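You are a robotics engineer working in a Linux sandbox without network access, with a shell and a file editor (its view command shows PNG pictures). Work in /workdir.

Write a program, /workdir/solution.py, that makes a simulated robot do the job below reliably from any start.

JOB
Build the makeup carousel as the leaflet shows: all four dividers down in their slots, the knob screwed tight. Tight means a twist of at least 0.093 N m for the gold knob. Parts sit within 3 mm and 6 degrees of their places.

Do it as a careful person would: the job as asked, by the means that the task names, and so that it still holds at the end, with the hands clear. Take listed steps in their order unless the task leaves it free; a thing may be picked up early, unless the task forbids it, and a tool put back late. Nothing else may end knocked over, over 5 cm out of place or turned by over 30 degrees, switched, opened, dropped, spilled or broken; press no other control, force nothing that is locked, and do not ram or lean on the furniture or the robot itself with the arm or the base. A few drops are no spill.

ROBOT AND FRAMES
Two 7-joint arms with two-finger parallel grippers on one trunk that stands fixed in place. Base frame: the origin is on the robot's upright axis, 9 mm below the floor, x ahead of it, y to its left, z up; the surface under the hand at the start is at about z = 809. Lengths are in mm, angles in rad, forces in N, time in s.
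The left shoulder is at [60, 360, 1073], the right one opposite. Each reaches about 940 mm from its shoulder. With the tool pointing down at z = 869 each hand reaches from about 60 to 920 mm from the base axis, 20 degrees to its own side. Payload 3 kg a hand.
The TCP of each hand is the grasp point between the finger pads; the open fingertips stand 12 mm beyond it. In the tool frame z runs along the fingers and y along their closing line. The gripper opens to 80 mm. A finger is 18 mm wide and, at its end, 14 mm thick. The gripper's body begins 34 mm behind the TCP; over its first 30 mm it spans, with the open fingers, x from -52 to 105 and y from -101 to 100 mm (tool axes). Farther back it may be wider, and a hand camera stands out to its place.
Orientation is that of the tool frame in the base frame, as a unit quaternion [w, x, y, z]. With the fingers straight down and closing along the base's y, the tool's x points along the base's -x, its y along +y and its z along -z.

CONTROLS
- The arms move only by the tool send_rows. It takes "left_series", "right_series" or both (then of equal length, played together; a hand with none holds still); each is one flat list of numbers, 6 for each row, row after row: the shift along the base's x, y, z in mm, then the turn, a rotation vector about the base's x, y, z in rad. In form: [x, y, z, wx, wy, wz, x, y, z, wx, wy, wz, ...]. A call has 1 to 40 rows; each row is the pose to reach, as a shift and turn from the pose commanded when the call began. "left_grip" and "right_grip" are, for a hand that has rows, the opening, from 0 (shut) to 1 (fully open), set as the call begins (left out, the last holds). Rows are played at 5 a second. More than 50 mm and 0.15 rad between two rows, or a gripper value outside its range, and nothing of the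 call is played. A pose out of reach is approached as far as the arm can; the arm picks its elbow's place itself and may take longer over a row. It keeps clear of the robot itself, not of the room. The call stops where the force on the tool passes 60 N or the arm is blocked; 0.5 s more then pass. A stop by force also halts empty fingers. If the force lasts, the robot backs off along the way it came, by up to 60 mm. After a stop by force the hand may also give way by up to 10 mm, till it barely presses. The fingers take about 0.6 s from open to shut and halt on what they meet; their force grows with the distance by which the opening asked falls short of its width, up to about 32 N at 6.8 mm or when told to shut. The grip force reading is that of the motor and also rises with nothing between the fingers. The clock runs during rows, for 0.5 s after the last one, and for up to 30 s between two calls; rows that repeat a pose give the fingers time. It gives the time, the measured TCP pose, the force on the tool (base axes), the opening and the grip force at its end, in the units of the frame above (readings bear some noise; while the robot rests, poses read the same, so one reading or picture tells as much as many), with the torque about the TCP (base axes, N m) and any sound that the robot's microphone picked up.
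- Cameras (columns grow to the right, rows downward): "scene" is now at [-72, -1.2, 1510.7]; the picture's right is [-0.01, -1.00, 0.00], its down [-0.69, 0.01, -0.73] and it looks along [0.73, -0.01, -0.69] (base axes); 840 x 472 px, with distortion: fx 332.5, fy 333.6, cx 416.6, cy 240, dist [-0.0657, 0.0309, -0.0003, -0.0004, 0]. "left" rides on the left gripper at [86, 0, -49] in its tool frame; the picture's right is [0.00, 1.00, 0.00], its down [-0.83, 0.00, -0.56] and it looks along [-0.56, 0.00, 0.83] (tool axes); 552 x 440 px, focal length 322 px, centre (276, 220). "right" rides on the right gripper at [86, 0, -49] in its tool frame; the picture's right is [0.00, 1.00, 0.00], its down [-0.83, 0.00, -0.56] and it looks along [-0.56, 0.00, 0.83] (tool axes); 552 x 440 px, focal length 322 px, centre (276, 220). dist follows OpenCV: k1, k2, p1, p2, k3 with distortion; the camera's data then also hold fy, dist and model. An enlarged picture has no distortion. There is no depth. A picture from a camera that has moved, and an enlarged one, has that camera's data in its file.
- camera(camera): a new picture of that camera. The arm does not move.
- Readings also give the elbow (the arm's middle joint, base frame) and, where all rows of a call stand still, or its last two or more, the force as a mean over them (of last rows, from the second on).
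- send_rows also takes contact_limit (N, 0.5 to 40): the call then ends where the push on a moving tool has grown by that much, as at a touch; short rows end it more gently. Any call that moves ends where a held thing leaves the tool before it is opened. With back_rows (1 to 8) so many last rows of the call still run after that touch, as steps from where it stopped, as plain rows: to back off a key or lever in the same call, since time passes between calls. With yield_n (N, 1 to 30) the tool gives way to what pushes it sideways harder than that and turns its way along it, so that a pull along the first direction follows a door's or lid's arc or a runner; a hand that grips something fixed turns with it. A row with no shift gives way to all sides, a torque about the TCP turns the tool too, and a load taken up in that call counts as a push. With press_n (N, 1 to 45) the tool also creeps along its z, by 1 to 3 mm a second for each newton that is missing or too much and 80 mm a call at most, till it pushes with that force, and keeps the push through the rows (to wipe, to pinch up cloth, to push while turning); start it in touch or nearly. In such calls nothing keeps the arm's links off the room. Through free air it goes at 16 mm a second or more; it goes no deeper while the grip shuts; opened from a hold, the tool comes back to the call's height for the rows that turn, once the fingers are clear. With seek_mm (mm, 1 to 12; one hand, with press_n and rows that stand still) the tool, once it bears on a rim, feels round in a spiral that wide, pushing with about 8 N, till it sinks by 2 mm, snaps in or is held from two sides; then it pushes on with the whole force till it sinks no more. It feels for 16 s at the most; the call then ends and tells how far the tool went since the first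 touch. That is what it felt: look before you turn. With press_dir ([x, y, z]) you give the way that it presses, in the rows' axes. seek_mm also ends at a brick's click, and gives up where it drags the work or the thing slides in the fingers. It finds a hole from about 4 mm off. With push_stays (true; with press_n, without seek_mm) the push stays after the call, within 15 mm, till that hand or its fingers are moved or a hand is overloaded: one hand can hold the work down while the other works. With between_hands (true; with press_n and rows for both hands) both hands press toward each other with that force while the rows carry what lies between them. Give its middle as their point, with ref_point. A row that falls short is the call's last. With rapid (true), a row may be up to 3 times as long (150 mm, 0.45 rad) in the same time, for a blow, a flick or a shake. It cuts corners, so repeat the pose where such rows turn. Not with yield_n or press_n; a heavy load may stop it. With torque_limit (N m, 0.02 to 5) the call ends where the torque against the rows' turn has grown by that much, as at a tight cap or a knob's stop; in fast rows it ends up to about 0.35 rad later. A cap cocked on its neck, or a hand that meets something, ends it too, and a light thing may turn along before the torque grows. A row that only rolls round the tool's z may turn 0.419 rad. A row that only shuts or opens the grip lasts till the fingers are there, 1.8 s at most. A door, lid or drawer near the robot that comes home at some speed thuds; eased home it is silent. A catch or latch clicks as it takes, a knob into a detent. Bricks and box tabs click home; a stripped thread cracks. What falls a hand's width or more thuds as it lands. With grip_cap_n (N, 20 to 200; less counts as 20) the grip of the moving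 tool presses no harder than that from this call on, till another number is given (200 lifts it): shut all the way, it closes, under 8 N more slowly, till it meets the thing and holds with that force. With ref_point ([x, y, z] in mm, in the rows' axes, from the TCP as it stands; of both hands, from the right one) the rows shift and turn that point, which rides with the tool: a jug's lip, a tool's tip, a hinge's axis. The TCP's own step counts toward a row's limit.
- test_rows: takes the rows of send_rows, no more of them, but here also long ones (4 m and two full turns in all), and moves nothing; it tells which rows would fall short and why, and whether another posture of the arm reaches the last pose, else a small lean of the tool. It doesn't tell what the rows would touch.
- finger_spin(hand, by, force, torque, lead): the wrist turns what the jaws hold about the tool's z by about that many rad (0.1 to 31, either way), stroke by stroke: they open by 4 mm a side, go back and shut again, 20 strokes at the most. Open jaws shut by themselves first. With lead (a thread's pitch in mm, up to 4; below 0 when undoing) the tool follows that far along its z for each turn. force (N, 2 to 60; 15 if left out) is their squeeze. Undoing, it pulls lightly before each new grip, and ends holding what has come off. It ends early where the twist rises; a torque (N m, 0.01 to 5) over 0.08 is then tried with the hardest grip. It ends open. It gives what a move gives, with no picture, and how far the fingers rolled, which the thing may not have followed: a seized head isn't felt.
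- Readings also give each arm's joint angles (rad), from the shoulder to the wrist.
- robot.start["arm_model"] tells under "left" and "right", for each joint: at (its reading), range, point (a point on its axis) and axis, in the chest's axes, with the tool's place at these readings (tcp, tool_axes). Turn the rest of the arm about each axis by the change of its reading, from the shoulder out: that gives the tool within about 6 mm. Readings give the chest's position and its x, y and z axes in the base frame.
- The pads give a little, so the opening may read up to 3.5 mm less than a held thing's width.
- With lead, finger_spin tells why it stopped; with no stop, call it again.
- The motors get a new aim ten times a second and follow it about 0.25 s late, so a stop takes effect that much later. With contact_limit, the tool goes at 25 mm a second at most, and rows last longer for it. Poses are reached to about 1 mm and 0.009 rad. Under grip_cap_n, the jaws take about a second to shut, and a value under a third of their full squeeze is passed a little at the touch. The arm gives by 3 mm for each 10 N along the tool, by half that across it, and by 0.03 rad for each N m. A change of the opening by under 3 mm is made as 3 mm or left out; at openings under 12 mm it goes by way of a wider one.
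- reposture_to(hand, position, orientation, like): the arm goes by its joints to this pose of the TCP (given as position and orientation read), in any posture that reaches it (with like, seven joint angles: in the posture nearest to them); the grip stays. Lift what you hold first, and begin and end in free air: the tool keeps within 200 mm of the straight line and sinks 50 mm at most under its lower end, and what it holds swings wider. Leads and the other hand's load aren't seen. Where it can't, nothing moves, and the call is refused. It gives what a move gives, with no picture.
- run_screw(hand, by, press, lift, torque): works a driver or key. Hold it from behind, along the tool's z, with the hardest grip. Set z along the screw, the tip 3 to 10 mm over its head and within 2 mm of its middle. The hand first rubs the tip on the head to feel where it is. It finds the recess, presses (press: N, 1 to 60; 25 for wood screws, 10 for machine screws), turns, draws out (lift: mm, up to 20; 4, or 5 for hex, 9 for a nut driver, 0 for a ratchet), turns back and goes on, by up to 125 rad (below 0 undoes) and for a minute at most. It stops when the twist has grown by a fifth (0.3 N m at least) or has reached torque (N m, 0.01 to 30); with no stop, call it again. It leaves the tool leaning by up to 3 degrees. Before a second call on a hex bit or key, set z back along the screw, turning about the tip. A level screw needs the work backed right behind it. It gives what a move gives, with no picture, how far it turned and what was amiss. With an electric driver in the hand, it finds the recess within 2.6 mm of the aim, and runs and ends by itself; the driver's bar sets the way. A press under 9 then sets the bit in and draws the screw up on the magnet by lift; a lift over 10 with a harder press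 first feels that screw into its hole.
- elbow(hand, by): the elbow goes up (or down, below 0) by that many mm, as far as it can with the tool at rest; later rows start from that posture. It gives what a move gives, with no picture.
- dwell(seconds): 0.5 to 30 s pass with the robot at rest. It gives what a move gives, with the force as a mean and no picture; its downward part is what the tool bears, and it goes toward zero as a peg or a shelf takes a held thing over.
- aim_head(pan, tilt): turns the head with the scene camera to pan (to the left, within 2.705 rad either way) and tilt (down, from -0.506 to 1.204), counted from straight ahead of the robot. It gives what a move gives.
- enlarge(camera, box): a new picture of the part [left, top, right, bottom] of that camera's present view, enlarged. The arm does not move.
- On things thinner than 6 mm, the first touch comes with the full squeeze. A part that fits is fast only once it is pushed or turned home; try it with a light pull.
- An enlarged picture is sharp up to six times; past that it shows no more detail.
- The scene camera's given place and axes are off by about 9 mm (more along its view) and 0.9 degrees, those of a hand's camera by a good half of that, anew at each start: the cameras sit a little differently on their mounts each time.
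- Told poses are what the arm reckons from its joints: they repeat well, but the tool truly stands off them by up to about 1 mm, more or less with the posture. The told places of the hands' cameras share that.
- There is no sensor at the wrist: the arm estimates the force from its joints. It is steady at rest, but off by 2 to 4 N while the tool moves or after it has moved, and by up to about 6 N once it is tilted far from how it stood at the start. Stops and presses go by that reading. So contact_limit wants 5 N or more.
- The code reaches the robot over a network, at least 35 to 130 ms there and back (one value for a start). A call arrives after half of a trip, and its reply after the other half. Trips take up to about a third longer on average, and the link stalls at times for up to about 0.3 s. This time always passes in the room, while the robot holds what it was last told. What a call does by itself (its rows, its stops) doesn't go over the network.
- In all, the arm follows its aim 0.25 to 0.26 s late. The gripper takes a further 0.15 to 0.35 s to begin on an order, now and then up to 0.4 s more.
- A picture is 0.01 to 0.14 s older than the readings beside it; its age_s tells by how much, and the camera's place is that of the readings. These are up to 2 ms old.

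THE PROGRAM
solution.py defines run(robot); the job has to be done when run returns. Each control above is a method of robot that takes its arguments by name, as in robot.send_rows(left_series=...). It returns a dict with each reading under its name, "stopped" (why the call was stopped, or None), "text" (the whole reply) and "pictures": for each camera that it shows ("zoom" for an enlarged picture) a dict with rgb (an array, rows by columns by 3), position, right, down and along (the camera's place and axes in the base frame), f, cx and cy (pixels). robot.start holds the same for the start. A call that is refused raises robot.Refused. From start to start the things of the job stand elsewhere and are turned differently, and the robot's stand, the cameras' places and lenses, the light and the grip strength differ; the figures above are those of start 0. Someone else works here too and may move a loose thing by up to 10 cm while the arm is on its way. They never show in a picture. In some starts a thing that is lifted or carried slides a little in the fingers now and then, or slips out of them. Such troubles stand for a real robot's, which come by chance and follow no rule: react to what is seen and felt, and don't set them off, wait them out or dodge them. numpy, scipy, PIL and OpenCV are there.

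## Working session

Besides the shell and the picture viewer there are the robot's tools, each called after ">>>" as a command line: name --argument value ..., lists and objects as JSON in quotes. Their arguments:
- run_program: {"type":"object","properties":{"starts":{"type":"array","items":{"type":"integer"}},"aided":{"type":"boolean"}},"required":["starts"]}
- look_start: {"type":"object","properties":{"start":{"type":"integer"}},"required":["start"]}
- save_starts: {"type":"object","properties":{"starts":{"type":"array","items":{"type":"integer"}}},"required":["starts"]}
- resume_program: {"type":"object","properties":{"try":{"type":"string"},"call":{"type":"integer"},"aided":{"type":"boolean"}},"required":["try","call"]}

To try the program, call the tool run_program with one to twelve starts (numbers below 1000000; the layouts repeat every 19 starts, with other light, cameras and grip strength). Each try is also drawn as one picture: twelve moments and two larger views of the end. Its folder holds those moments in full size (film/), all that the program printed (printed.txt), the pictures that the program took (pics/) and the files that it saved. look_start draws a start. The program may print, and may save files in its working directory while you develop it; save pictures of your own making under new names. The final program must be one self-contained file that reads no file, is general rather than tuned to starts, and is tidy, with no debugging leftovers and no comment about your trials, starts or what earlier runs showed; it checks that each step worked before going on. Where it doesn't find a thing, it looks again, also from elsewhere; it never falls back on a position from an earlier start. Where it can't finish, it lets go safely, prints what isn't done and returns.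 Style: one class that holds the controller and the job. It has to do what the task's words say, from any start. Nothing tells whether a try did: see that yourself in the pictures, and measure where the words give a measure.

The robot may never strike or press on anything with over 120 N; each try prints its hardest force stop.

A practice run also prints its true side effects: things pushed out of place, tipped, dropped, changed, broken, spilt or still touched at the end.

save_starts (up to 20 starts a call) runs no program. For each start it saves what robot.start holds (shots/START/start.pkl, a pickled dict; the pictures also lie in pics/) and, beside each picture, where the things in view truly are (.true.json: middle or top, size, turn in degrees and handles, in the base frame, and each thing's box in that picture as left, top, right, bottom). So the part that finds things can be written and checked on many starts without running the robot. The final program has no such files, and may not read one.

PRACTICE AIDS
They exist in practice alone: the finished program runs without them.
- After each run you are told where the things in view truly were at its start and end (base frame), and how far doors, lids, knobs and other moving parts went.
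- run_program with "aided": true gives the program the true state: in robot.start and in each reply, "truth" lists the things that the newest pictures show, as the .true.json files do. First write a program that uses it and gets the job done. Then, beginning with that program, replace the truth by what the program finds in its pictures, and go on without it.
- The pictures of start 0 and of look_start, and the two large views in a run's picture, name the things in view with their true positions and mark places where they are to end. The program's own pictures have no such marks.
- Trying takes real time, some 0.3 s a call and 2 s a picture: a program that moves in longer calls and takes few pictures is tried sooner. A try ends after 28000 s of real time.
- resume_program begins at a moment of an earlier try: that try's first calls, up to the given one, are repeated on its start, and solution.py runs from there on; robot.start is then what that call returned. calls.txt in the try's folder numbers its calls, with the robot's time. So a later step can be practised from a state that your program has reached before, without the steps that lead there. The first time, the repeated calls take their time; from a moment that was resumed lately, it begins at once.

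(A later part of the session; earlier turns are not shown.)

View /tmp/m.png

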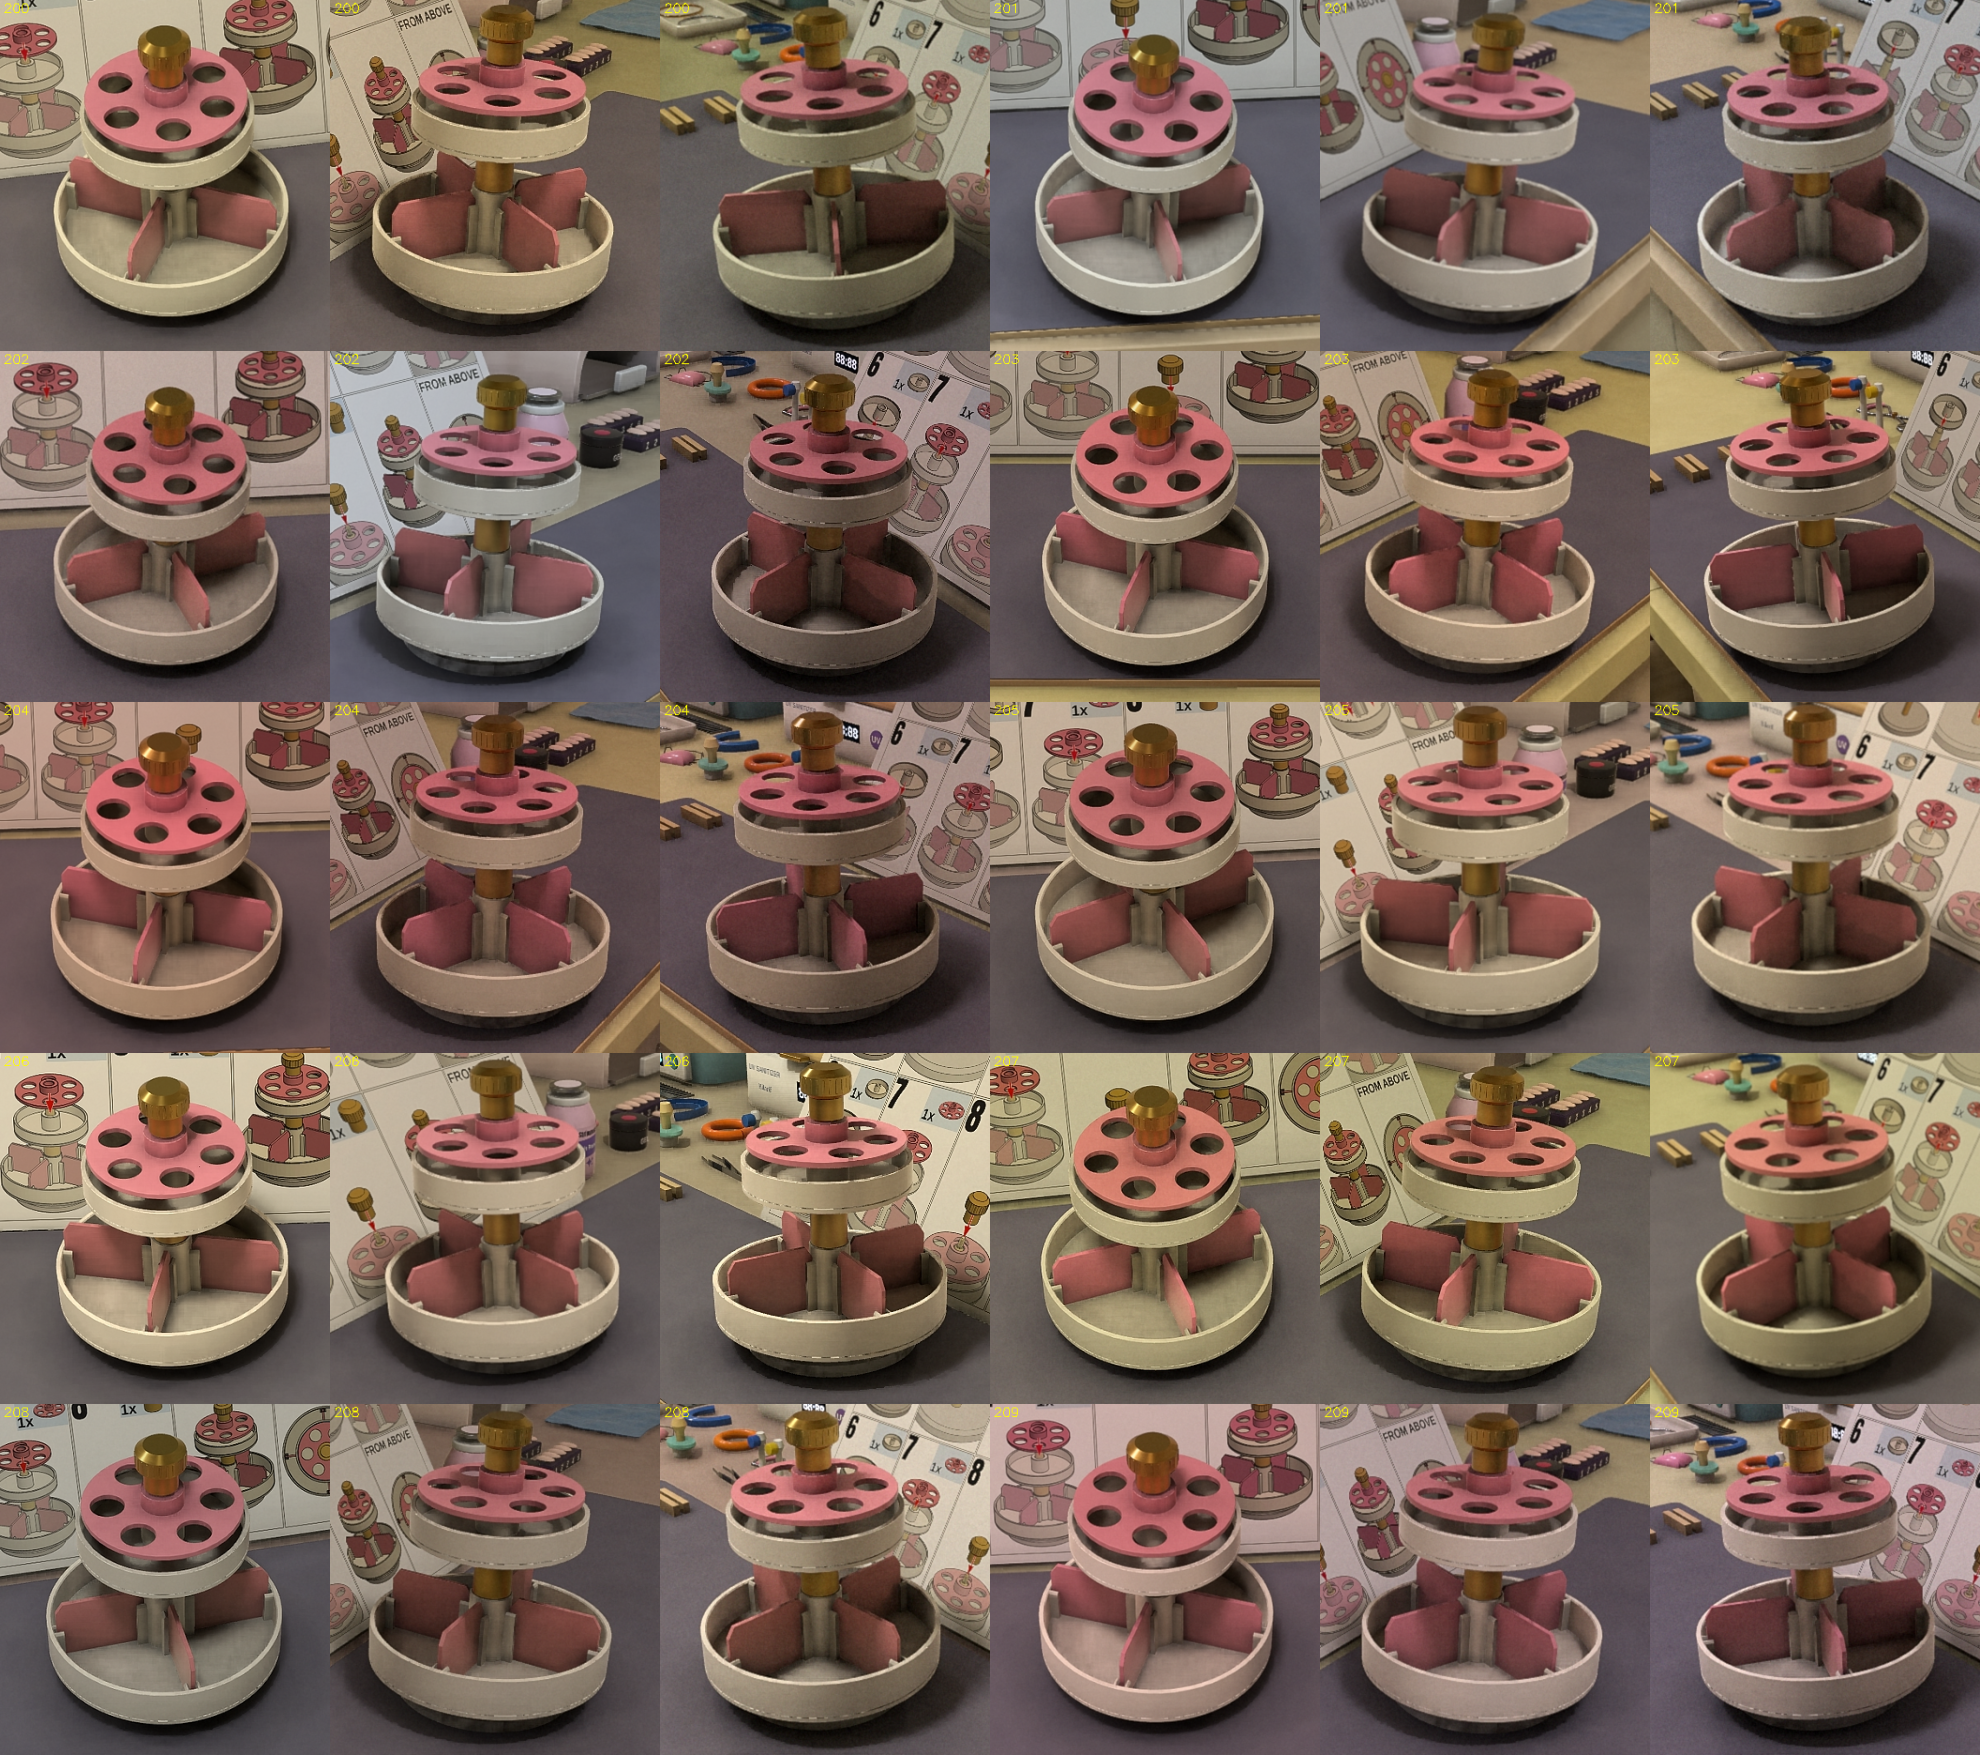

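View /workdir/runs/034_start206/film.png

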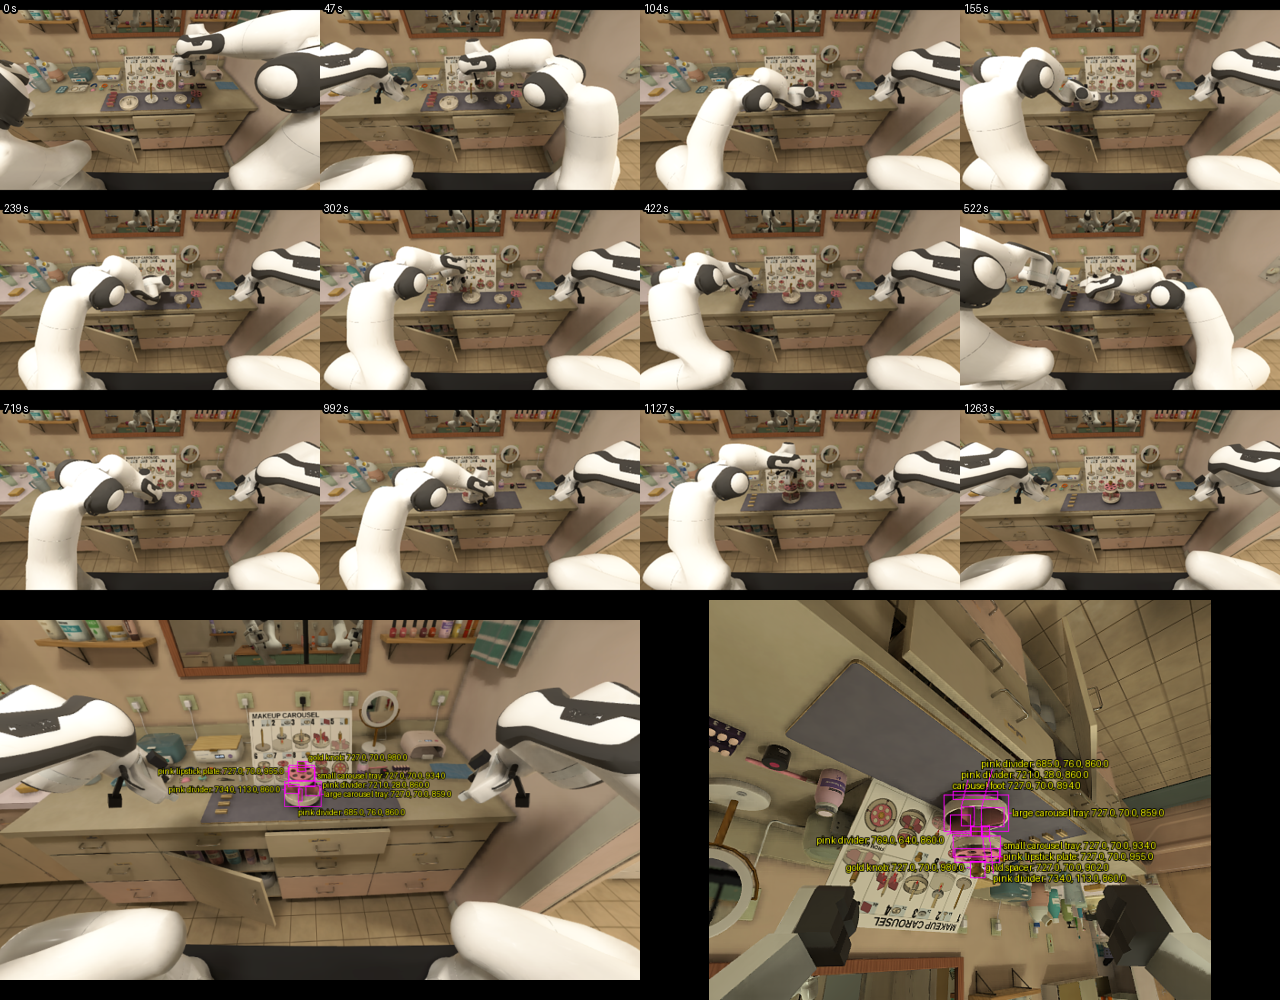

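```bash
cd /workdir && cmp solution.py bak/final034.py && echo same && wc -l solution.py && grep -n "open(\|np.load\|pickle\|truth\|imwrite\|imread" solution.py | head
```

```text
same
1721 solution.py
```

>>> run_program --starts '[210,211,212,213,214,215,216,217,218]'

```text
start 210: the program ran to its end; ended at 1093 s after 481 calls; force stops 0; side effects: none; picture: runs/035_start210/film.png
truly, at the start (base frame, mm): carousel foot middle [726.0, 11.0, 894.0], turned -87.0 degrees; steel bearing middle [650.0, -140.0, 817.0], turned 120.0 degrees; large carousel tray middle [710.0, 187.0, 837.0], turned -75.0 degrees; gold spacer middle [614.0, -206.0, 832.0], turned -118.0 degrees; small carousel tray middle [765.0, -169.0, 826.0], turned -87.0 degrees; pink lipstick plate middle [763.0, -340.0, 821.0], turned -92.0 degrees; pink divider middle [637.0, 340.0, 835.0], turned -87.0 degrees; pink divider middle [682.0, 343.0, 835.0], turned -87.0 degrees; pink divider middle [728.0, 345.0, 835.0], turned -87.0 degrees; pink divider middle [774.0, 348.0, 835.0], turned -87.0 degrees; gold knob middle [643.0, -273.0, 828.0], turned -163.0 degrees; spare toothbrush head middle [861.0, 319.0, 843.0], turned -87.0 degrees; spare toothbrush head middle [863.0, 289.0, 843.0], turned -87.0 degrees; carousel work board middle [712.0, 10.0, 815.0], turned -87.0 degrees; tweezers middle [867.0, 395.0, 808.0], turned -7.0 degrees; dabber dish middle [903.0, -265.0, 895.0], slid to -0.0 (shut 0.0, open 4.0)
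truly, at the end (base frame, mm): carousel foot middle [725.0, 9.0, 894.0], turned -89.0 degrees; large carousel tray middle [726.0, 8.0, 859.0], turned 122.0 degrees; gold spacer middle [726.0, 8.0, 902.0], turned -69.0 degrees; small carousel tray middle [726.0, 8.0, 934.0], turned -86.0 degrees; pink lipstick plate middle [726.0, 8.0, 955.0], turned -85.0 degrees; pink divider middle [760.0, 30.0, 861.0], turned -148.0 degrees; pink divider middle [748.0, -28.0, 861.0], turned 122.0 degrees; pink divider middle [689.0, -15.0, 861.0], turned 32.0 degrees; pink divider middle [703.0, 45.0, 861.0], turned -58.0 degrees; gold knob middle [725.0, 9.0, 980.0], turned -5.0 degrees
truly, parts that move: dabber dish slides from 0 (shut) to 4 (open) mm: -0 at the start, -0 to -0 on the way, -0 at the end; nail care drawer slides from 0 (shut) to 425 (open) mm: 0 at the start, 0 to 0 on the way, 0 at the end; makeup drawer slides from 0 (shut) to 425 (open) mm: 0 at the start, 0 to 0 on the way, 0 at the end; first aid drawer slides from 0 (shut) to 425 (open) mm: 0 at the start, 0 to 0 on the way, 0 at the end
divider: it slipped out of the fingers
The carousel is built and its knob is tight.

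start 211: the program ran to its end; ended at 1155 s after 500 calls; force stops 0; side effects: none; picture: runs/035_start211/film.png
truly, at the start (base frame, mm): carousel foot middle [662.0, 2.0, 894.0], turned -87.0 degrees; steel bearing middle [603.0, -126.0, 813.0], turned -87.0 degrees; large carousel tray middle [630.0, 197.0, 834.0], turned -34.0 degrees; gold spacer middle [573.0, -190.0, 829.0], turned -19.0 degrees; small carousel tray middle [704.0, -215.0, 823.0], turned 7.0 degrees; pink lipstick plate middle [740.0, -344.0, 817.0], turned -174.0 degrees; pink divider middle [570.0, 346.0, 832.0], turned -87.0 degrees; pink divider middle [618.0, 349.0, 832.0], turned -87.0 degrees; pink divider middle [665.0, 351.0, 832.0], turned -87.0 degrees; pink divider middle [713.0, 353.0, 832.0], turned -87.0 degrees; gold knob middle [561.0, -279.0, 825.0], turned 132.0 degrees; spare toothbrush head middle [799.0, 279.0, 839.0], turned -87.0 degrees; spare toothbrush head middle [798.0, 309.0, 839.0], turned -87.0 degrees; carousel work board middle [646.0, 1.0, 811.0], turned -87.0 degrees; dabber dish middle [836.0, -275.0, 891.0], slid to -0.0 (shut 0.0, open 4.0); tweezers middle [804.0, 385.0, 804.0], turned -7.0 degrees
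truly, at the end (base frame, mm): carousel foot middle [662.0, 3.0, 894.0], turned -92.0 degrees; large carousel tray middle [662.0, 3.0, 857.0], turned 50.0 degrees; gold spacer middle [662.0, 3.0, 902.0], turned 3.0 degrees; small carousel tray middle [662.0, 3.0, 935.0], turned 1.0 degrees; pink lipstick plate middle [662.0, 3.0, 957.0], turned -178.0 degrees; pink divider middle [627.0, 32.0, 859.0], turned -40.0 degrees; pink divider middle [634.0, -30.0, 859.0], turned 50.0 degrees; pink divider middle [695.0, -25.0, 859.0], turned -40.0 degrees; pink divider middle [691.0, 37.0, 859.0], turned -130.0 degrees; gold knob middle [662.0, 3.0, 983.0], turned -45.0 degrees
truly, parts that move: dabber dish slides from 0 (shut) to 4 (open) mm: -0 at the start, -0 to -0 on the way, -0 at the end; nail care drawer slides from 0 (shut) to 425 (open) mm: 59.3 at the start, 59.3 to 59.3 on the way, 59.3 at the end; makeup drawer slides from 0 (shut) to 425 (open) mm: 0 at the start, 0 to 0 on the way, 0 at the end
divider: it slipped out of the fingers
The carousel is built and its knob is tight.

start 212: the program ran to its end; ended at 498 s after 353 calls; force stops 0; side effects: nail tips2 was pushed out of place; remover pump was pushed out of place; gel brush was pushed out of place; gel pot was pushed out of place; nail tips1 was pushed out of place; picture: runs/035_start212/film.png
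truly, at the start (base frame, mm): carousel foot middle [589.0, 3.0, 881.0], turned 152.0 degrees; steel bearing middle [533.0, -139.0, 803.0], turned -144.0 degrees; large carousel tray middle [559.0, 203.0, 823.0], turned -179.0 degrees; gold spacer middle [569.0, -218.0, 818.0], turned 78.0 degrees; small carousel tray middle [648.0, -158.0, 812.0], turned -86.0 degrees; pink lipstick plate middle [654.0, -380.0, 806.0], turned -175.0 degrees; pink divider middle [512.0, 356.0, 821.0], turned -86.0 degrees; pink divider middle [559.0, 359.0, 821.0], turned -86.0 degrees; pink divider middle [605.0, 362.0, 821.0], turned -86.0 degrees; pink divider middle [651.0, 365.0, 821.0], turned -86.0 degrees; gold knob middle [558.0, -335.0, 814.0], turned -49.0 degrees; dabber dish middle [795.0, -233.0, 881.0], slid to -0.0 (shut 0.0, open 4.0); spare toothbrush head middle [743.0, 319.0, 829.0], turned -86.0 degrees; spare toothbrush head middle [741.0, 349.0, 829.0], turned -86.0 degrees; carousel work board middle [592.0, 22.0, 801.0], turned -86.0 degrees; polish remover dabber middle [795.0, -233.0, 832.0], turned -86.0 degrees
truly, at the end (base frame, mm): carousel foot middle [702.0, -185.0, 881.0], turned 176.0 degrees; large carousel tray middle [702.0, -185.0, 845.0], turned -174.0 degrees; gold spacer middle [775.0, -394.0, 818.0], turned 102.0 degrees; small carousel tray middle [822.0, -307.0, 812.0], turned -62.0 degrees; pink lipstick plate middle [910.0, -504.0, 806.0], turned -146.0 degrees; pink divider middle [698.0, -141.0, 847.0], turned -84.0 degrees; pink divider middle [537.0, 115.0, 821.0], turned -62.0 degrees; pink divider middle [569.0, 150.0, 821.0], turned -62.0 degrees; pink divider middle [605.0, 180.0, 821.0], turned -62.0 degrees; gold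 knob middle [812.0, -506.0, 814.0], turned -25.0 degrees
truly, parts that move: dabber dish slides from 0 (shut) to 4 (open) mm: -0 at the start, -0 to -0 on the way, -0 at the end; nail care drawer slides from 0 (shut) to 425 (open) mm: 31.2 at the start, 31.2 to 31.2 on the way, 31.2 at the end; makeup drawer slides from 0 (shut) to 425 (open) mm: 0 at the start, 0 to 0 on the way, 0 at the end
divider: it slipped out of the fingers
divider: the left hand did not get there: out of reach
divider: the left hand did not get there: out of reach
divider: the carousel is not to be seen
divider: the carousel is not to be seen
divider: the carousel is not to be seen
divider: the carousel is not to be seen
divider: the carousel is not to be seen
divider: the carousel is not to be seen
divider: the carousel is not to be seen
divider: the carousel is not to be seen
divider: the carousel is not to be seen
divider: the carousel is not to be seen
divider: the carousel is not to be seen
divider: the carousel is not to be seen
divider: the carousel is not to be seen
divider: the carousel is not to be seen
divider: the carousel is not to be seen
divider: the carousel is not to be seen
divider: the carousel is not to be seen
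Stopped: the divider could not be fitted. Not done: divider, divider, divider, spacer, small tray, plate, knob.

start 213: the program ran to its end; ended at 1011 s after 448 calls; force stops 0; side effects: none; picture: runs/035_start213/film.png
truly, at the start (base frame, mm): carousel foot middle [628.0, -63.0, 882.0], turned -95.0 degrees; steel bearing middle [513.0, -161.0, 805.0], turned 36.0 degrees; large carousel tray middle [637.0, 114.0, 824.0], turned -83.0 degrees; gold spacer middle [522.0, -460.0, 820.0], turned -144.0 degrees; small carousel tray middle [640.0, -248.0, 814.0], turned -95.0 degrees; pink lipstick plate middle [641.0, -434.0, 808.0], turned -113.0 degrees; pink divider middle [587.0, 278.0, 822.0], turned -95.0 degrees; pink divider middle [633.0, 274.0, 822.0], turned -95.0 degrees; pink divider middle [678.0, 270.0, 822.0], turned -95.0 degrees; pink divider middle [724.0, 266.0, 822.0], turned -95.0 degrees; gold knob middle [521.0, -40.0, 816.0], turned 11.0 degrees; carousel work board middle [613.0, -62.0, 802.0], turned -95.0 degrees; dabber dish middle [765.0, -354.0, 883.0], slid to -0.0 (shut 0.0, open 4.0); spare toothbrush head middle [805.0, 200.0, 831.0], turned -95.0 degrees; spare toothbrush head middle [807.0, 230.0, 831.0], turned -95.0 degrees; carousel leaflet middle [833.0, -74.0, 922.0], turned -95.0 degrees
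truly, at the end (base frame, mm): carousel foot middle [627.0, -63.0, 882.0], turned -99.0 degrees; large carousel tray middle [626.0, -63.0, 846.0], turned 67.0 degrees; gold spacer middle [626.0, -63.0, 890.0], turned -98.0 degrees; small carousel tray middle [627.0, -63.0, 922.0], turned -99.0 degrees; pink lipstick plate middle [626.0, -63.0, 944.0], turned -116.0 degrees; pink divider middle [609.0, -103.0, 848.0], turned 67.0 degrees; pink divider middle [667.0, -81.0, 848.0], turned 157.0 degrees; pink divider middle [644.0, -23.0, 848.0], turned -113.0 degrees; pink divider middle [587.0, -46.0, 848.0], turned -23.0 degrees; gold knob middle [627.0, -63.0, 968.0], turned 9.0 degrees; dabber dish middle [765.0, -354.0, 883.0], slid to -0.0 (shut 0.0, open 4.0)
truly, parts that move: dabber dish slides from 0 (shut) to 4 (open) mm: -0 at the start, -0 to -0 on the way, -0 at the end; nail care drawer slides from 0 (shut) to 425 (open) mm: 0 at the start, 0 to 0 on the way, 0 at the end; makeup drawer slides from 0 (shut) to 425 (open) mm: 0 at the start, 0 to 0 on the way, 0 at the end
knob: the other hand cannot take it as it is held
The carousel is built and its knob is tight.

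start 214: the program ran to its end; ended at 1123 s after 490 calls; force stops 0; side effects: none; picture: runs/035_start214/film.png
truly, at the start (base frame, mm): carousel foot middle [690.0, 50.0, 900.0], turned -84.0 degrees; steel bearing middle [792.0, -262.0, 821.0], turned 94.0 degrees; large carousel tray middle [618.0, 217.0, 841.0], turned 111.0 degrees; gold spacer middle [699.0, -292.0, 837.0], turned -168.0 degrees; small carousel tray middle [738.0, -131.0, 831.0], turned -84.0 degrees; pink lipstick plate middle [756.0, -382.0, 823.0], turned -84.0 degrees; pink divider middle [583.0, 381.0, 839.0], turned -84.0 degrees; pink divider middle [629.0, 386.0, 839.0], turned -84.0 degrees; pink divider middle [676.0, 391.0, 839.0], turned -84.0 degrees; pink divider middle [722.0, 395.0, 839.0], turned -84.0 degrees; gold knob middle [610.0, -342.0, 833.0], turned 33.0 degrees; dabber dish middle [880.0, -217.0, 899.0], slid to -0.0 (shut 0.0, open 4.0); spare toothbrush head middle [813.0, 334.0, 847.0], turned -84.0 degrees; carousel work board middle [676.0, 48.0, 819.0], turned -84.0 degrees; spare toothbrush head middle [810.0, 364.0, 847.0], turned -84.0 degrees; polish remover dabber middle [880.0, -217.0, 851.0], turned -84.0 degrees
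truly, at the end (base frame, mm): carousel foot middle [689.0, 51.0, 900.0], turned -90.0 degrees; large carousel tray middle [689.0, 50.0, 864.0], turned -82.0 degrees; gold spacer middle [689.0, 51.0, 908.0], turned -123.0 degrees; small carousel tray middle [689.0, 51.0, 941.0], turned -89.0 degrees; pink lipstick plate middle [689.0, 50.0, 962.0], turned -82.0 degrees; pink divider middle [694.0, 8.0, 866.0], turned 98.0 degrees; pink divider middle [731.0, 57.0, 866.0], turned -172.0 degrees; pink divider middle [645.0, 45.0, 866.0], turned 8.0 degrees; pink divider middle [683.0, 94.0, 866.0], turned -82.0 degrees; gold knob middle [689.0, 51.0, 987.0], turned 146.0 degrees
truly, parts that move: dabber dish slides from 0 (shut) to 4 (open) mm: -0 at the start, -0 to -0 on the way, -0 at the end; nail care drawer slides from 0 (shut) to 425 (open) mm: 0 at the start, 0 to 0 on the way, 0 at the end; makeup drawer slides from 0 (shut) to 425 (open) mm: 0 at the start, 0 to 0 on the way, 0 at the end
divider: it slipped out of the fingers
The carousel is built and its knob is tight.

start 215: the program ran to its end; ended at 1039 s after 465 calls; force stops 0; side effects: none; picture: runs/035_start215/film.png
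truly, at the start (base frame, mm): carousel foot middle [566.0, -74.0, 883.0], turned -94.0 degrees; steel bearing middle [457.0, -89.0, 805.0], turned 2.0 degrees; large carousel tray middle [581.0, 94.0, 825.0], turned 165.0 degrees; gold spacer middle [551.0, -363.0, 820.0], turned -30.0 degrees; small carousel tray middle [582.0, -258.0, 814.0], turned -94.0 degrees; pink lipstick plate middle [566.0, -510.0, 806.0], turned -60.0 degrees; pink divider middle [519.0, 265.0, 823.0], turned -94.0 degrees; pink divider middle [565.0, 262.0, 823.0], turned -94.0 degrees; pink divider middle [611.0, 259.0, 823.0], turned -94.0 degrees; pink divider middle [657.0, 255.0, 823.0], turned -94.0 degrees; gold knob middle [467.0, -278.0, 816.0], turned 61.0 degrees; dabber dish middle [707.0, -370.0, 883.0], slid to -0.0 (shut 0.0, open 4.0); polish remover dabber middle [707.0, -370.0, 835.0], turned -94.0 degrees; spare toothbrush head middle [737.0, 184.0, 831.0], turned -94.0 degrees; spare toothbrush head middle [740.0, 214.0, 831.0], turned -94.0 degrees; gel pot lid middle [699.0, -480.0, 820.0], turned -94.0 degrees
truly, at the end (base frame, mm): carousel foot middle [561.0, -70.0, 883.0], turned -102.0 degrees; large carousel tray middle [561.0, -71.0, 847.0], turned -32.0 degrees; gold spacer middle [561.0, -71.0, 890.0], turned -27.0 degrees; small carousel tray middle [561.0, -71.0, 923.0], turned -102.0 degrees; pink lipstick plate middle [561.0, -71.0, 944.0], turned -67.0 degrees; pink divider middle [539.0, -106.0, 849.0], turned 58.0 degrees; pink divider middle [596.0, -92.0, 849.0], turned 148.0 degrees; pink divider middle [584.0, -34.0, 849.0], turned -121.0 degrees; pink divider middle [525.0, -48.0, 849.0], turned -32.0 degrees; gold knob middle [561.0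, -70.0, 968.0], turned 134.0 degrees; dabber dish middle [707.0, -370.0, 883.0], slid to -0.0 (shut 0.0, open 4.0); gel pot lid middle [699.0, -480.0, 820.0], turned -94.0 degrees; polish remover dabber middle [707.0, -370.0, 835.0], turned -94.0 degrees; gel polish pot middle [699.0, -480.0, 804.0], turned -94.0 degrees; first false fingernail middle [694.0, -548.0, 813.0], turned -94.0 degrees; second false fingernail middle [693.0, -564.0, 813.0], turned -94.0 degrees
truly, parts that move: dabber dish slides from 0 (shut) to 4 (open) mm: -0 at the start, -0 to -0 on the way, -0 at the end; makeup mirror head turns from 0 (shut) to 40 (open) degrees: 0 at the start, 0 to 0 on the way, 0 at the end; nail care drawer slides from 0 (shut) to 425 (open) mm: 0 at the start, 0 to 0 on the way, 0 at the end; makeup drawer slides from 0 (shut) to 425 (open) mm: 0 at the start, 0 to 0 on the way, 0 at the end
The carousel is built and its knob is tight.

start 216: the program ran to its end; ended at 1036 s after 427 calls; force stops 0; side effects: none; picture: runs/035_start216/film.png
truly, at the start (base frame, mm): carousel foot middle [735.0, -119.0, 885.0], turned -107.0 degrees; steel bearing middle [643.0, -263.0, 809.0], turned -157.0 degrees; large carousel tray middle [697.0, 84.0, 828.0], turned 10.0 degrees; gold spacer middle [700.0, -552.0, 816.0], turned -90.0 degrees; small carousel tray middle [742.0, -294.0, 818.0], turned -93.0 degrees; pink lipstick plate middle [698.0, -455.0, 812.0], turned -11.0 degrees; pink divider middle [670.0, 224.0, 826.0], turned -93.0 degrees; pink divider middle [716.0, 222.0, 826.0], turned -93.0 degrees; pink divider middle [761.0, 219.0, 826.0], turned -93.0 degrees; pink divider middle [807.0, 217.0, 826.0],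 turned -93.0 degrees; gold knob middle [611.0, -191.0, 819.0], turned -106.0 degrees; carousel work board middle [709.0, -111.0, 806.0], turned -93.0 degrees; spare toothbrush head middle [902.0, 157.0, 835.0], turned -93.0 degrees; spare toothbrush head middle [900.0, 127.0, 835.0], turned -93.0 degrees; tweezers middle [916.0, 232.0, 800.0], turned -13.0 degrees; carousel leaflet middle [938.0, -145.0, 927.0], turned -93.0 degrees
truly, at the end (base frame, mm): carousel foot middle [736.0, -119.0, 885.0], turned -108.0 degrees; large carousel tray middle [735.0, -120.0, 850.0], turned 80.0 degrees; gold spacer middle [736.0, -120.0, 893.0], turned -49.0 degrees; small carousel tray middle [735.0, -120.0, 925.0], turned -97.0 degrees; pink lipstick plate middle [736.0, -120.0, 946.0], turned -6.0 degrees; pink divider middle [728.0, -162.0, 852.0], turned 80.0 degrees; pink divider middle [777.0, -127.0, 852.0], turned 170.0 degrees; pink divider middle [743.0, -79.0, 852.0], turned -100.0 degrees; pink divider middle [695.0, -112.0, 852.0], turned -10.0 degrees; gold knob middle [736.0, -119.0, 970.0], turned -158.0 degrees
truly, parts that move: dabber dish slides from 0 (shut) to 4 (open) mm: -0 at the start, -0 to -0 on the way, -0 at the end; nail care drawer slides from 0 (shut) to 425 (open) mm: 58.6 at the start, 58.6 to 58.6 on the way, 58.6 at the end; makeup drawer slides from 0 (shut) to 425 (open) mm: 0 at the start, 0 to 0 on the way, 0 at the end
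The carousel is built and its knob is tight.

start 217: the program ran to its end; ended at 1062 s after 487 calls; force stops 0; side effects: none; picture: runs/035_start217/film.png
truly, at the start (base frame, mm): carousel foot middle [730.0, 40.0, 890.0], turned -84.0 degrees; steel bearing middle [620.0, -9.0, 811.0], turned 57.0 degrees; large carousel tray middle [692.0, 234.0, 831.0], turned -149.0 degrees; gold spacer middle [678.0, -357.0, 826.0], turned 83.0 degrees; small carousel tray middle [703.0, -162.0, 820.0], turned -170.0 degrees; pink lipstick plate middle [764.0, -305.0, 815.0], turned 14.0 degrees; pink divider middle [623.0, 371.0, 829.0], turned -84.0 degrees; pink divider middle [670.0, 376.0, 829.0], turned -84.0 degrees; pink divider middle [716.0, 381.0, 829.0], turned -84.0 degrees; pink divider middle [763.0, 385.0, 829.0], turned -84.0 degrees; gold knob middle [752.0, -61.0, 822.0], turned -85.0 degrees; spare toothbrush head middle [857.0, 366.0, 837.0], turned -85.0 degrees; spare toothbrush head middle [860.0, 336.0, 837.0], turned -85.0 degrees; carousel work board middle [715.0, 38.0, 809.0], turned -84.0 degrees; tweezers middle [861.0, 442.0, 802.0], turned -5.0 degrees
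truly, at the end (base frame, mm): carousel foot middle [730.0, 40.0, 890.0], turned -85.0 degrees; large carousel tray middle [730.0, 41.0, 853.0], turned -2.0 degrees; gold spacer middle [730.0, 41.0, 897.0], turned 142.0 degrees; small carousel tray middle [730.0, 41.0, 930.0], turned -171.0 degrees; pink lipstick plate middle [730.0, 41.0, 952.0], turned 16.0 degrees; pink divider middle [728.0, -3.0, 855.0], turned 88.0 degrees; pink divider middle [772.0, 39.0, 855.0], turned 178.0 degrees; pink divider middle [732.0, 85.0, 855.0], turned -92.0 degrees; pink divider middle [687.0, 43.0, 855.0], turned -2.0 degrees; gold knob middle [730.0, 40.0, 977.0], turned -71.0 degrees
truly, parts that move: dabber dish slides from 0 (shut) to 4 (open) mm: -0 at the start, -0 to -0 on the way, -0 at the end; nail care drawer slides from 0 (shut) to 425 (open) mm: 0 at the start, 0 to 0 on the way, 0 at the end; face powder lid turns from 0 (shut) to 120 (open) degrees: -0 at the start, -0 to -0 on the way, -0 at the end; makeup drawer slides from 0 (shut) to 425 (open) mm: 42.1 at the start, 42.1 to 42.1 on the way, 42.1 at the end
small tray: something is in the fingers' way
knob: the other hand cannot take it as it is held
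The carousel is built and its knob is tight.

start 218: the program ran to its end; ended at 1030 s after 449 calls; force stops 0; side effects: none; picture: runs/035_start218/film.png
truly, at the start (base frame, mm): carousel foot middle [473.0, 40.0, 893.0], turned 167.0 degrees; steel bearing middle [438.0, -349.0, 816.0], turned -148.0 degrees; large carousel tray middle [502.0, 232.0, 835.0], turned -108.0 degrees; gold spacer middle [469.0, -223.0, 831.0], turned -53.0 degrees; small carousel tray middle [572.0, -157.0, 825.0], turned -91.0 degrees; pink lipstick plate middle [592.0, -357.0, 819.0], turned -171.0 degrees; pink divider middle [482.0, 358.0, 833.0], turned -91.0 degrees; pink divider middle [528.0, 357.0, 833.0], turned -91.0 degrees; pink divider middle [573.0, 356.0, 833.0], turned -91.0 degrees; pink divider middle [619.0, 355.0, 833.0], turned -91.0 degrees; gold knob middle [579.0, -81.0, 827.0], turned -2.0 degrees; carousel work board middle [533.0, 24.0, 814.0], turned -91.0 degrees; spare toothbrush head middle [708.0, 314.0, 842.0], turned -91.0 degrees; spare toothbrush head middle [707.0, 284.0, 842.0], turned -91.0 degrees; tweezers middle [718.0, 389.0, 807.0], turned -11.0 degrees; pacifier middle [720.0, 499.0, 827.0], turned -91.0 degrees
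truly, at the end (base frame, mm): carousel foot middle [471.0, 38.0, 893.0], turned 156.0 degrees; large carousel tray middle [472.0, 37.0, 857.0], turned 32.0 degrees; gold spacer middle [472.0, 38.0, 900.0], turned -36.0 degrees; small carousel tray middle [472.0, 38.0, 932.0], turned -95.0 degrees; pink lipstick plate middle [472.0, 37.0, 953.0], turned -180.0 degrees; pink divider middle [436.0, 16.0, 859.0], turned 32.0 degrees; pink divider middle [493.0, 2.0, 859.0], turned 122.0 degrees; pink divider middle [449.0, 75.0, 859.0], turned -58.0 degrees; pink divider middle [508.0, 60.0, 859.0], turned -148.0 degrees; gold knob middle [471.0, 38.0, 978.0], turned 47.0 degrees; dabber dish middle [711.0, -271.0, 894.0], slid to -0.0 (shut 0.0, open 4.0); gel pot lid middle [710.0, -381.0, 831.0], turned -91.0 degrees; polish remover dabber middle [711.0, -271.0, 845.0], turned -91.0 degrees; spare toothbrush head middle [708.0, 314.0, 842.0], turned -91.0 degrees; spare toothbrush head middle [707.0, 284.0, 842.0], turned -91.0 degrees; gel polish pot middle [710.0, -381.0, 815.0], turned -91.0 degrees
truly, parts that move: dabber dish slides from 0 (shut) to 4 (open) mm: -0 at the start, -0 to -0 on the way, -0 at the end; makeup mirror head turns from 0 (shut) to 40 (open) degrees: 0 at the start, 0 to 0 on the way, 0 at the end; nail care drawer slides from 0 (shut) to 425 (open) mm: 0 at the start, 0 to 0 on the way, 0 at the end; makeup drawer slides from 0 (shut) to 425 (open) mm: 38.2 at the start, 38.2 to 38.2 on the way, 38.2 at the end
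plate: the fingers did not close on it
The carousel is built and its knob is tight.
```

View /workdir/runs/035_start212/film.png

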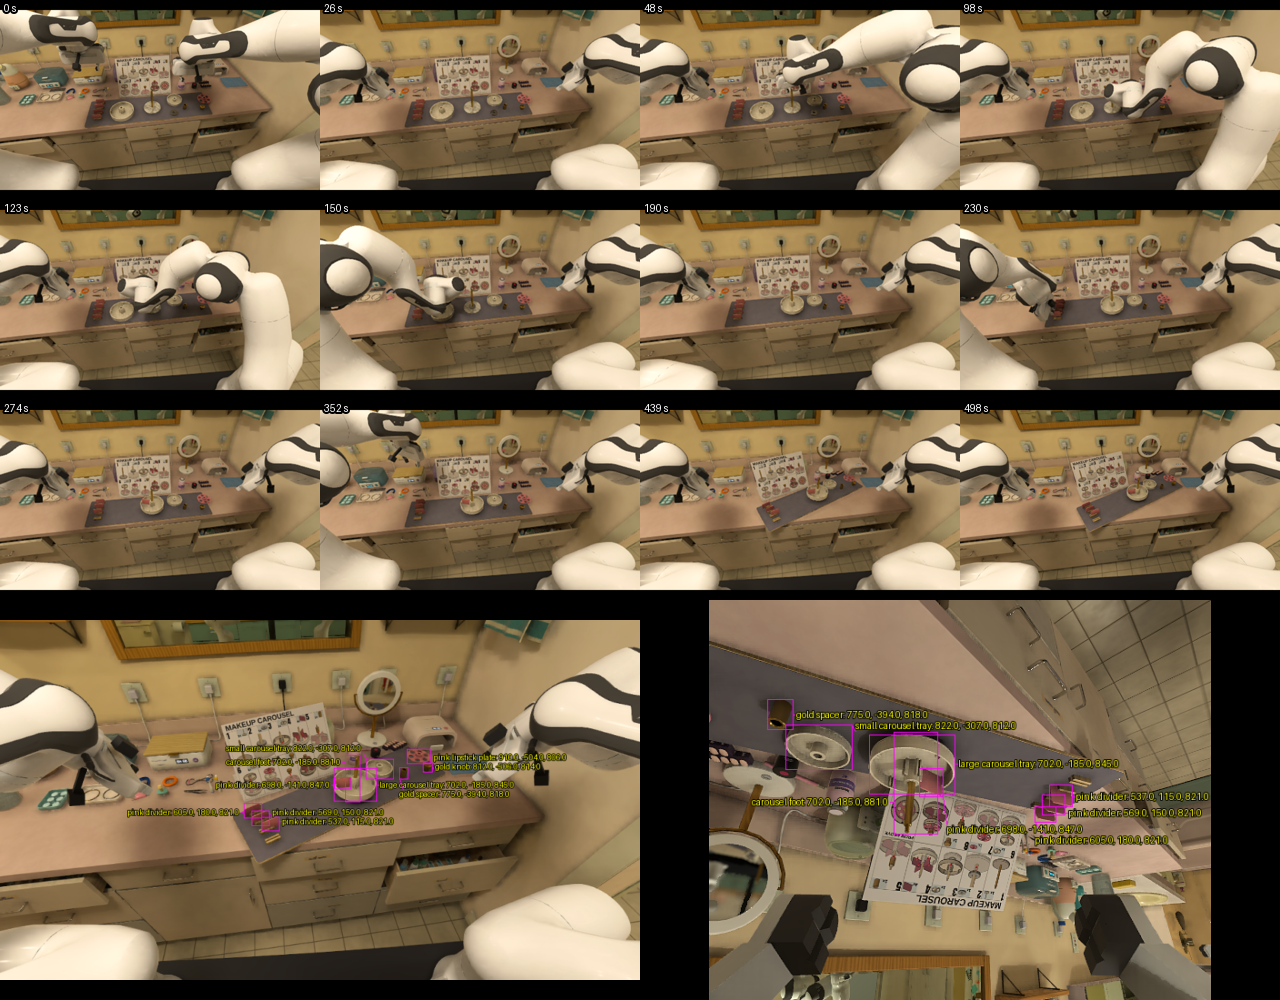

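```bash
cd /workdir/runs/035_start212 && ls && ls film && ls pics | grep png | tr '\n' ' ' && wc calls.txt && head -c 1500 calls.txt
```

```text
calls.txt
film
film.png
pics
printed.txt
solution.py
00_0s.png
01_26s.png
02_48s.png
03_98s.png
04_123s.png
05_150s.png
06_190s.png
07_230s.png
08_274s.png
09_352s.png
10_439s.png
11_498s.png
000_left.png 000_right.png 000_scene.png 001_left.png 002_right.png 004_left.png 005_right.png 007_left.png 008_right.png 011_left.png 012_right.png 014_left.png 015_right.png 018_zoom.png 019_zoom.png 020_zoom.png 021_zoom.png 026_zoom.png 028_zoom.png 034_zoom.png 036_zoom.png 039_zoom.png 040_zoom.png 041_zoom.png 042_zoom.png 043_zoom.png 044_zoom.png 051_zoom.png 057_zoom.png 058_zoom.png 062_zoom.png 063_zoom.png 064_right.png 076_zoom.png 077_zoom.png 078_zoom.png 079_zoom.png 080_zoom.png 081_zoom.png 082_zoom.png 083_zoom.png 084_zoom.png 091_zoom.png 097_zoom.png 098_zoom.png 102_zoom.png 103_left.png 104_zoom.png 117_zoom.png 118_zoom.png 119_zoom.png 120_zoom.png 122_zoom.png 123_zoom.png 124_zoom.png 125_zoom.png 126_zoom.png 132_zoom.png 137_zoom.png 138_zoom.png 143_zoom.png 144_left.png 145_zoom.png 162_zoom.png 163_zoom.png 164_zoom.png 165_zoom.png 167_zoom.png 168_zoom.png 169_zoom.png 170_zoom.png 171_zoom.png 177_zoom.png 182_zoom.png 183_zoom.png 190_zoom.png 191_zoom.png 192_zoom.png 193_zoom.png 194_zoom.png 195_zoom.png 199_zoom.png 201_zoom.png 203_zoom.png 209_zoom.png 214_zoom.png 215_zoom.png 216_zoom.png 217_zoom.png 218_zoom.png 219_zoom.png 231_zoom.png 232_zoom.png 233_zoom.png 234_zoom.png 235_zoom.png 236_zoom.png 237_zoom.png 238_zoom.png 239_zoom.png 240_zoom.png 242_zoom.png 243_zoom.png 244_zoom.png 245_zoom.png 246_zoom.png 247_zoom.png 248_zoom.png 249_zoom.png 250_zoom.png 251_zoom.png 252_zoom.png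 253_zoom.png 254_zoom.png 255_zoom.png 256_zoom.png 257_zoom.png 258_zoom.png 259_zoom.png 260_zoom.png 261_zoom.png 262_zoom.png 263_zoom.png 264_zoom.png 265_zoom.png 266_zoom.png 267_zoom.png 268_zoom.png 269_zoom.png 270_zoom.png 271_zoom.png 272_zoom.png 273_zoom.png 274_zoom.png 275_zoom.png 276_zoom.png 277_zoom.png 278_zoom.png 279_zoom.png 280_zoom.png 281_zoom.png 282_zoom.png 283_zoom.png 284_zoom.png 285_zoom.png 286_zoom.png 287_zoom.png 288_zoom.png 289_zoom.png 290_zoom.png 291_zoom.png 292_zoom.png 293_zoom.png 294_zoom.png 295_zoom.png 296_zoom.png 297_zoom.png 298_zoom.png 300_zoom.png 301_zoom.png 302_zoom.png 303_zoom.png 304_zoom.png 305_zoom.png 306_zoom.png 307_zoom.png 308_zoom.png 309_zoom.png 310_zoom.png 311_zoom.png 312_zoom.png 313_zoom.png 314_zoom.png 315_zoom.png 316_zoom.png 317_zoom.png 318_zoom.png 319_zoom.png 320_zoom.png 321_zoom.png 322_zoom.png 323_zoom.png 324_zoom.png 325_zoom.png 326_zoom.png 327_zoom.png 328_zoom.png 329_zoom.png 330_zoom.png 331_zoom.png 332_zoom.png 333_zoom.png 334_zoom.png 335_zoom.png 336_zoom.png 337_zoom.png 338_zoom.png 339_zoom.png 340_zoom.png 341_zoom.png 342_zoom.png 343_zoom.png 344_zoom.png 345_zoom.png 346_zoom.png 347_zoom.png 348_zoom.png 349_zoom.png 350_zoom.png 351_zoom.png 352_zoom.png 353_zoom.png 354_zoom.png 355_zoom.png 356_zoom.png 357_zoom.png 359_zoom.png 360_zoom.png 361_zoom.png 362_zoom.png 363_zoom.png 364_zoom.png 365_zoom.png 366_zoom.png 367_zoom.png 368_zoom.png 369_zoom.png 370_zoom.png 371_zoom.png 372_zoom.png 373_zoom.png 374_zoom.png 375_zoom.png 376_zoom.png 377_zoom.png 378_zoom.png 379_zoom.png 380_zoom.png 381_zoom.png 382_zoom.png 383_zoom.png 384_zoom.png 385_zoom.png 386_zoom.png  353 1412 7107 calls.txt
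1 0.2 s camera
2 0.3 s camera
3 2.2 s send_rows
4 2.3 s camera
5 2.5 s camera
6 4.3 s send_rows
7 4.5 s camera
8 4.7 s camera
9 6.5 s send_rows
10 6.7 s camera
11 6.8 s camera
12 9.1 s send_rows
13 9.2 s camera
14 9.3 s camera
15 11.8 s send_rows
16 12.0 s enlarge
17 12.2 s enlarge
18 16.0 s enlarge
19 25.9 s enlarge
20 29.0 s send_rows
21 32.6 s send_rows
22 32.9 s enlarge
23 36.8 s send_rows
24 36.9 s enlarge
25 40.6 s send_rows
26 43.6 s send_rows
27 47.7 s send_rows
28 47.9 s enlarge
29 51.5 s send_rows
30 51.7 s enlarge
31 55.8 s send_rows
32 56.8 s enlarge
33 57.0 s enlarge
34 57.1 s enlarge
35 58.1 s enlarge
36 58.3 s enlarge
37 58.4 s enlarge
38 88.6 s test_rows
39 89.8 s send_rows
40 92.9 s send_rows
41 98.2 s send_rows
42 98.3 s enlarge
43 100.4 s send_rows
44 102.6 s send_rows
45 104.6 s send_rows
46 106.5 s send_rows
47 106.6 s enlarge
48 106.8 s enlarge
49 107.6 s test_rows
50 111.5 s send_rows
51 111.7 s enlarge
52 111.8 s enlarge
53 112.0 s camera
54 114.5 s send_rows
55 115.5 s send_rows
56 116.5 s send_rows
57 122.8 s send_rows
58 124.1 s send_rows
59 125.3 s send_rows
60 126.8 s send_rows
61 132.4 s send_rows
62 133.7 s send_rows
63 133.9 s enlarge
64 134.1 s enlarge
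65 134.2 s enlarge
66 135.7 s enlarge
67 135.9 s enlarge
68 136.1 s enlarge
69 136.9 s enlarge
70 137.1 s enlarge
71 137.2 s enlarge
72 139.9 s test_rows
73 141.1 s send_rows
74 144.2 s send_rows
75 149.8 s send_rows
76 150.0 s enlarge
77 153.2 s send_rows
78 155.5 s send_rows
79 157.2 s send_ro
```

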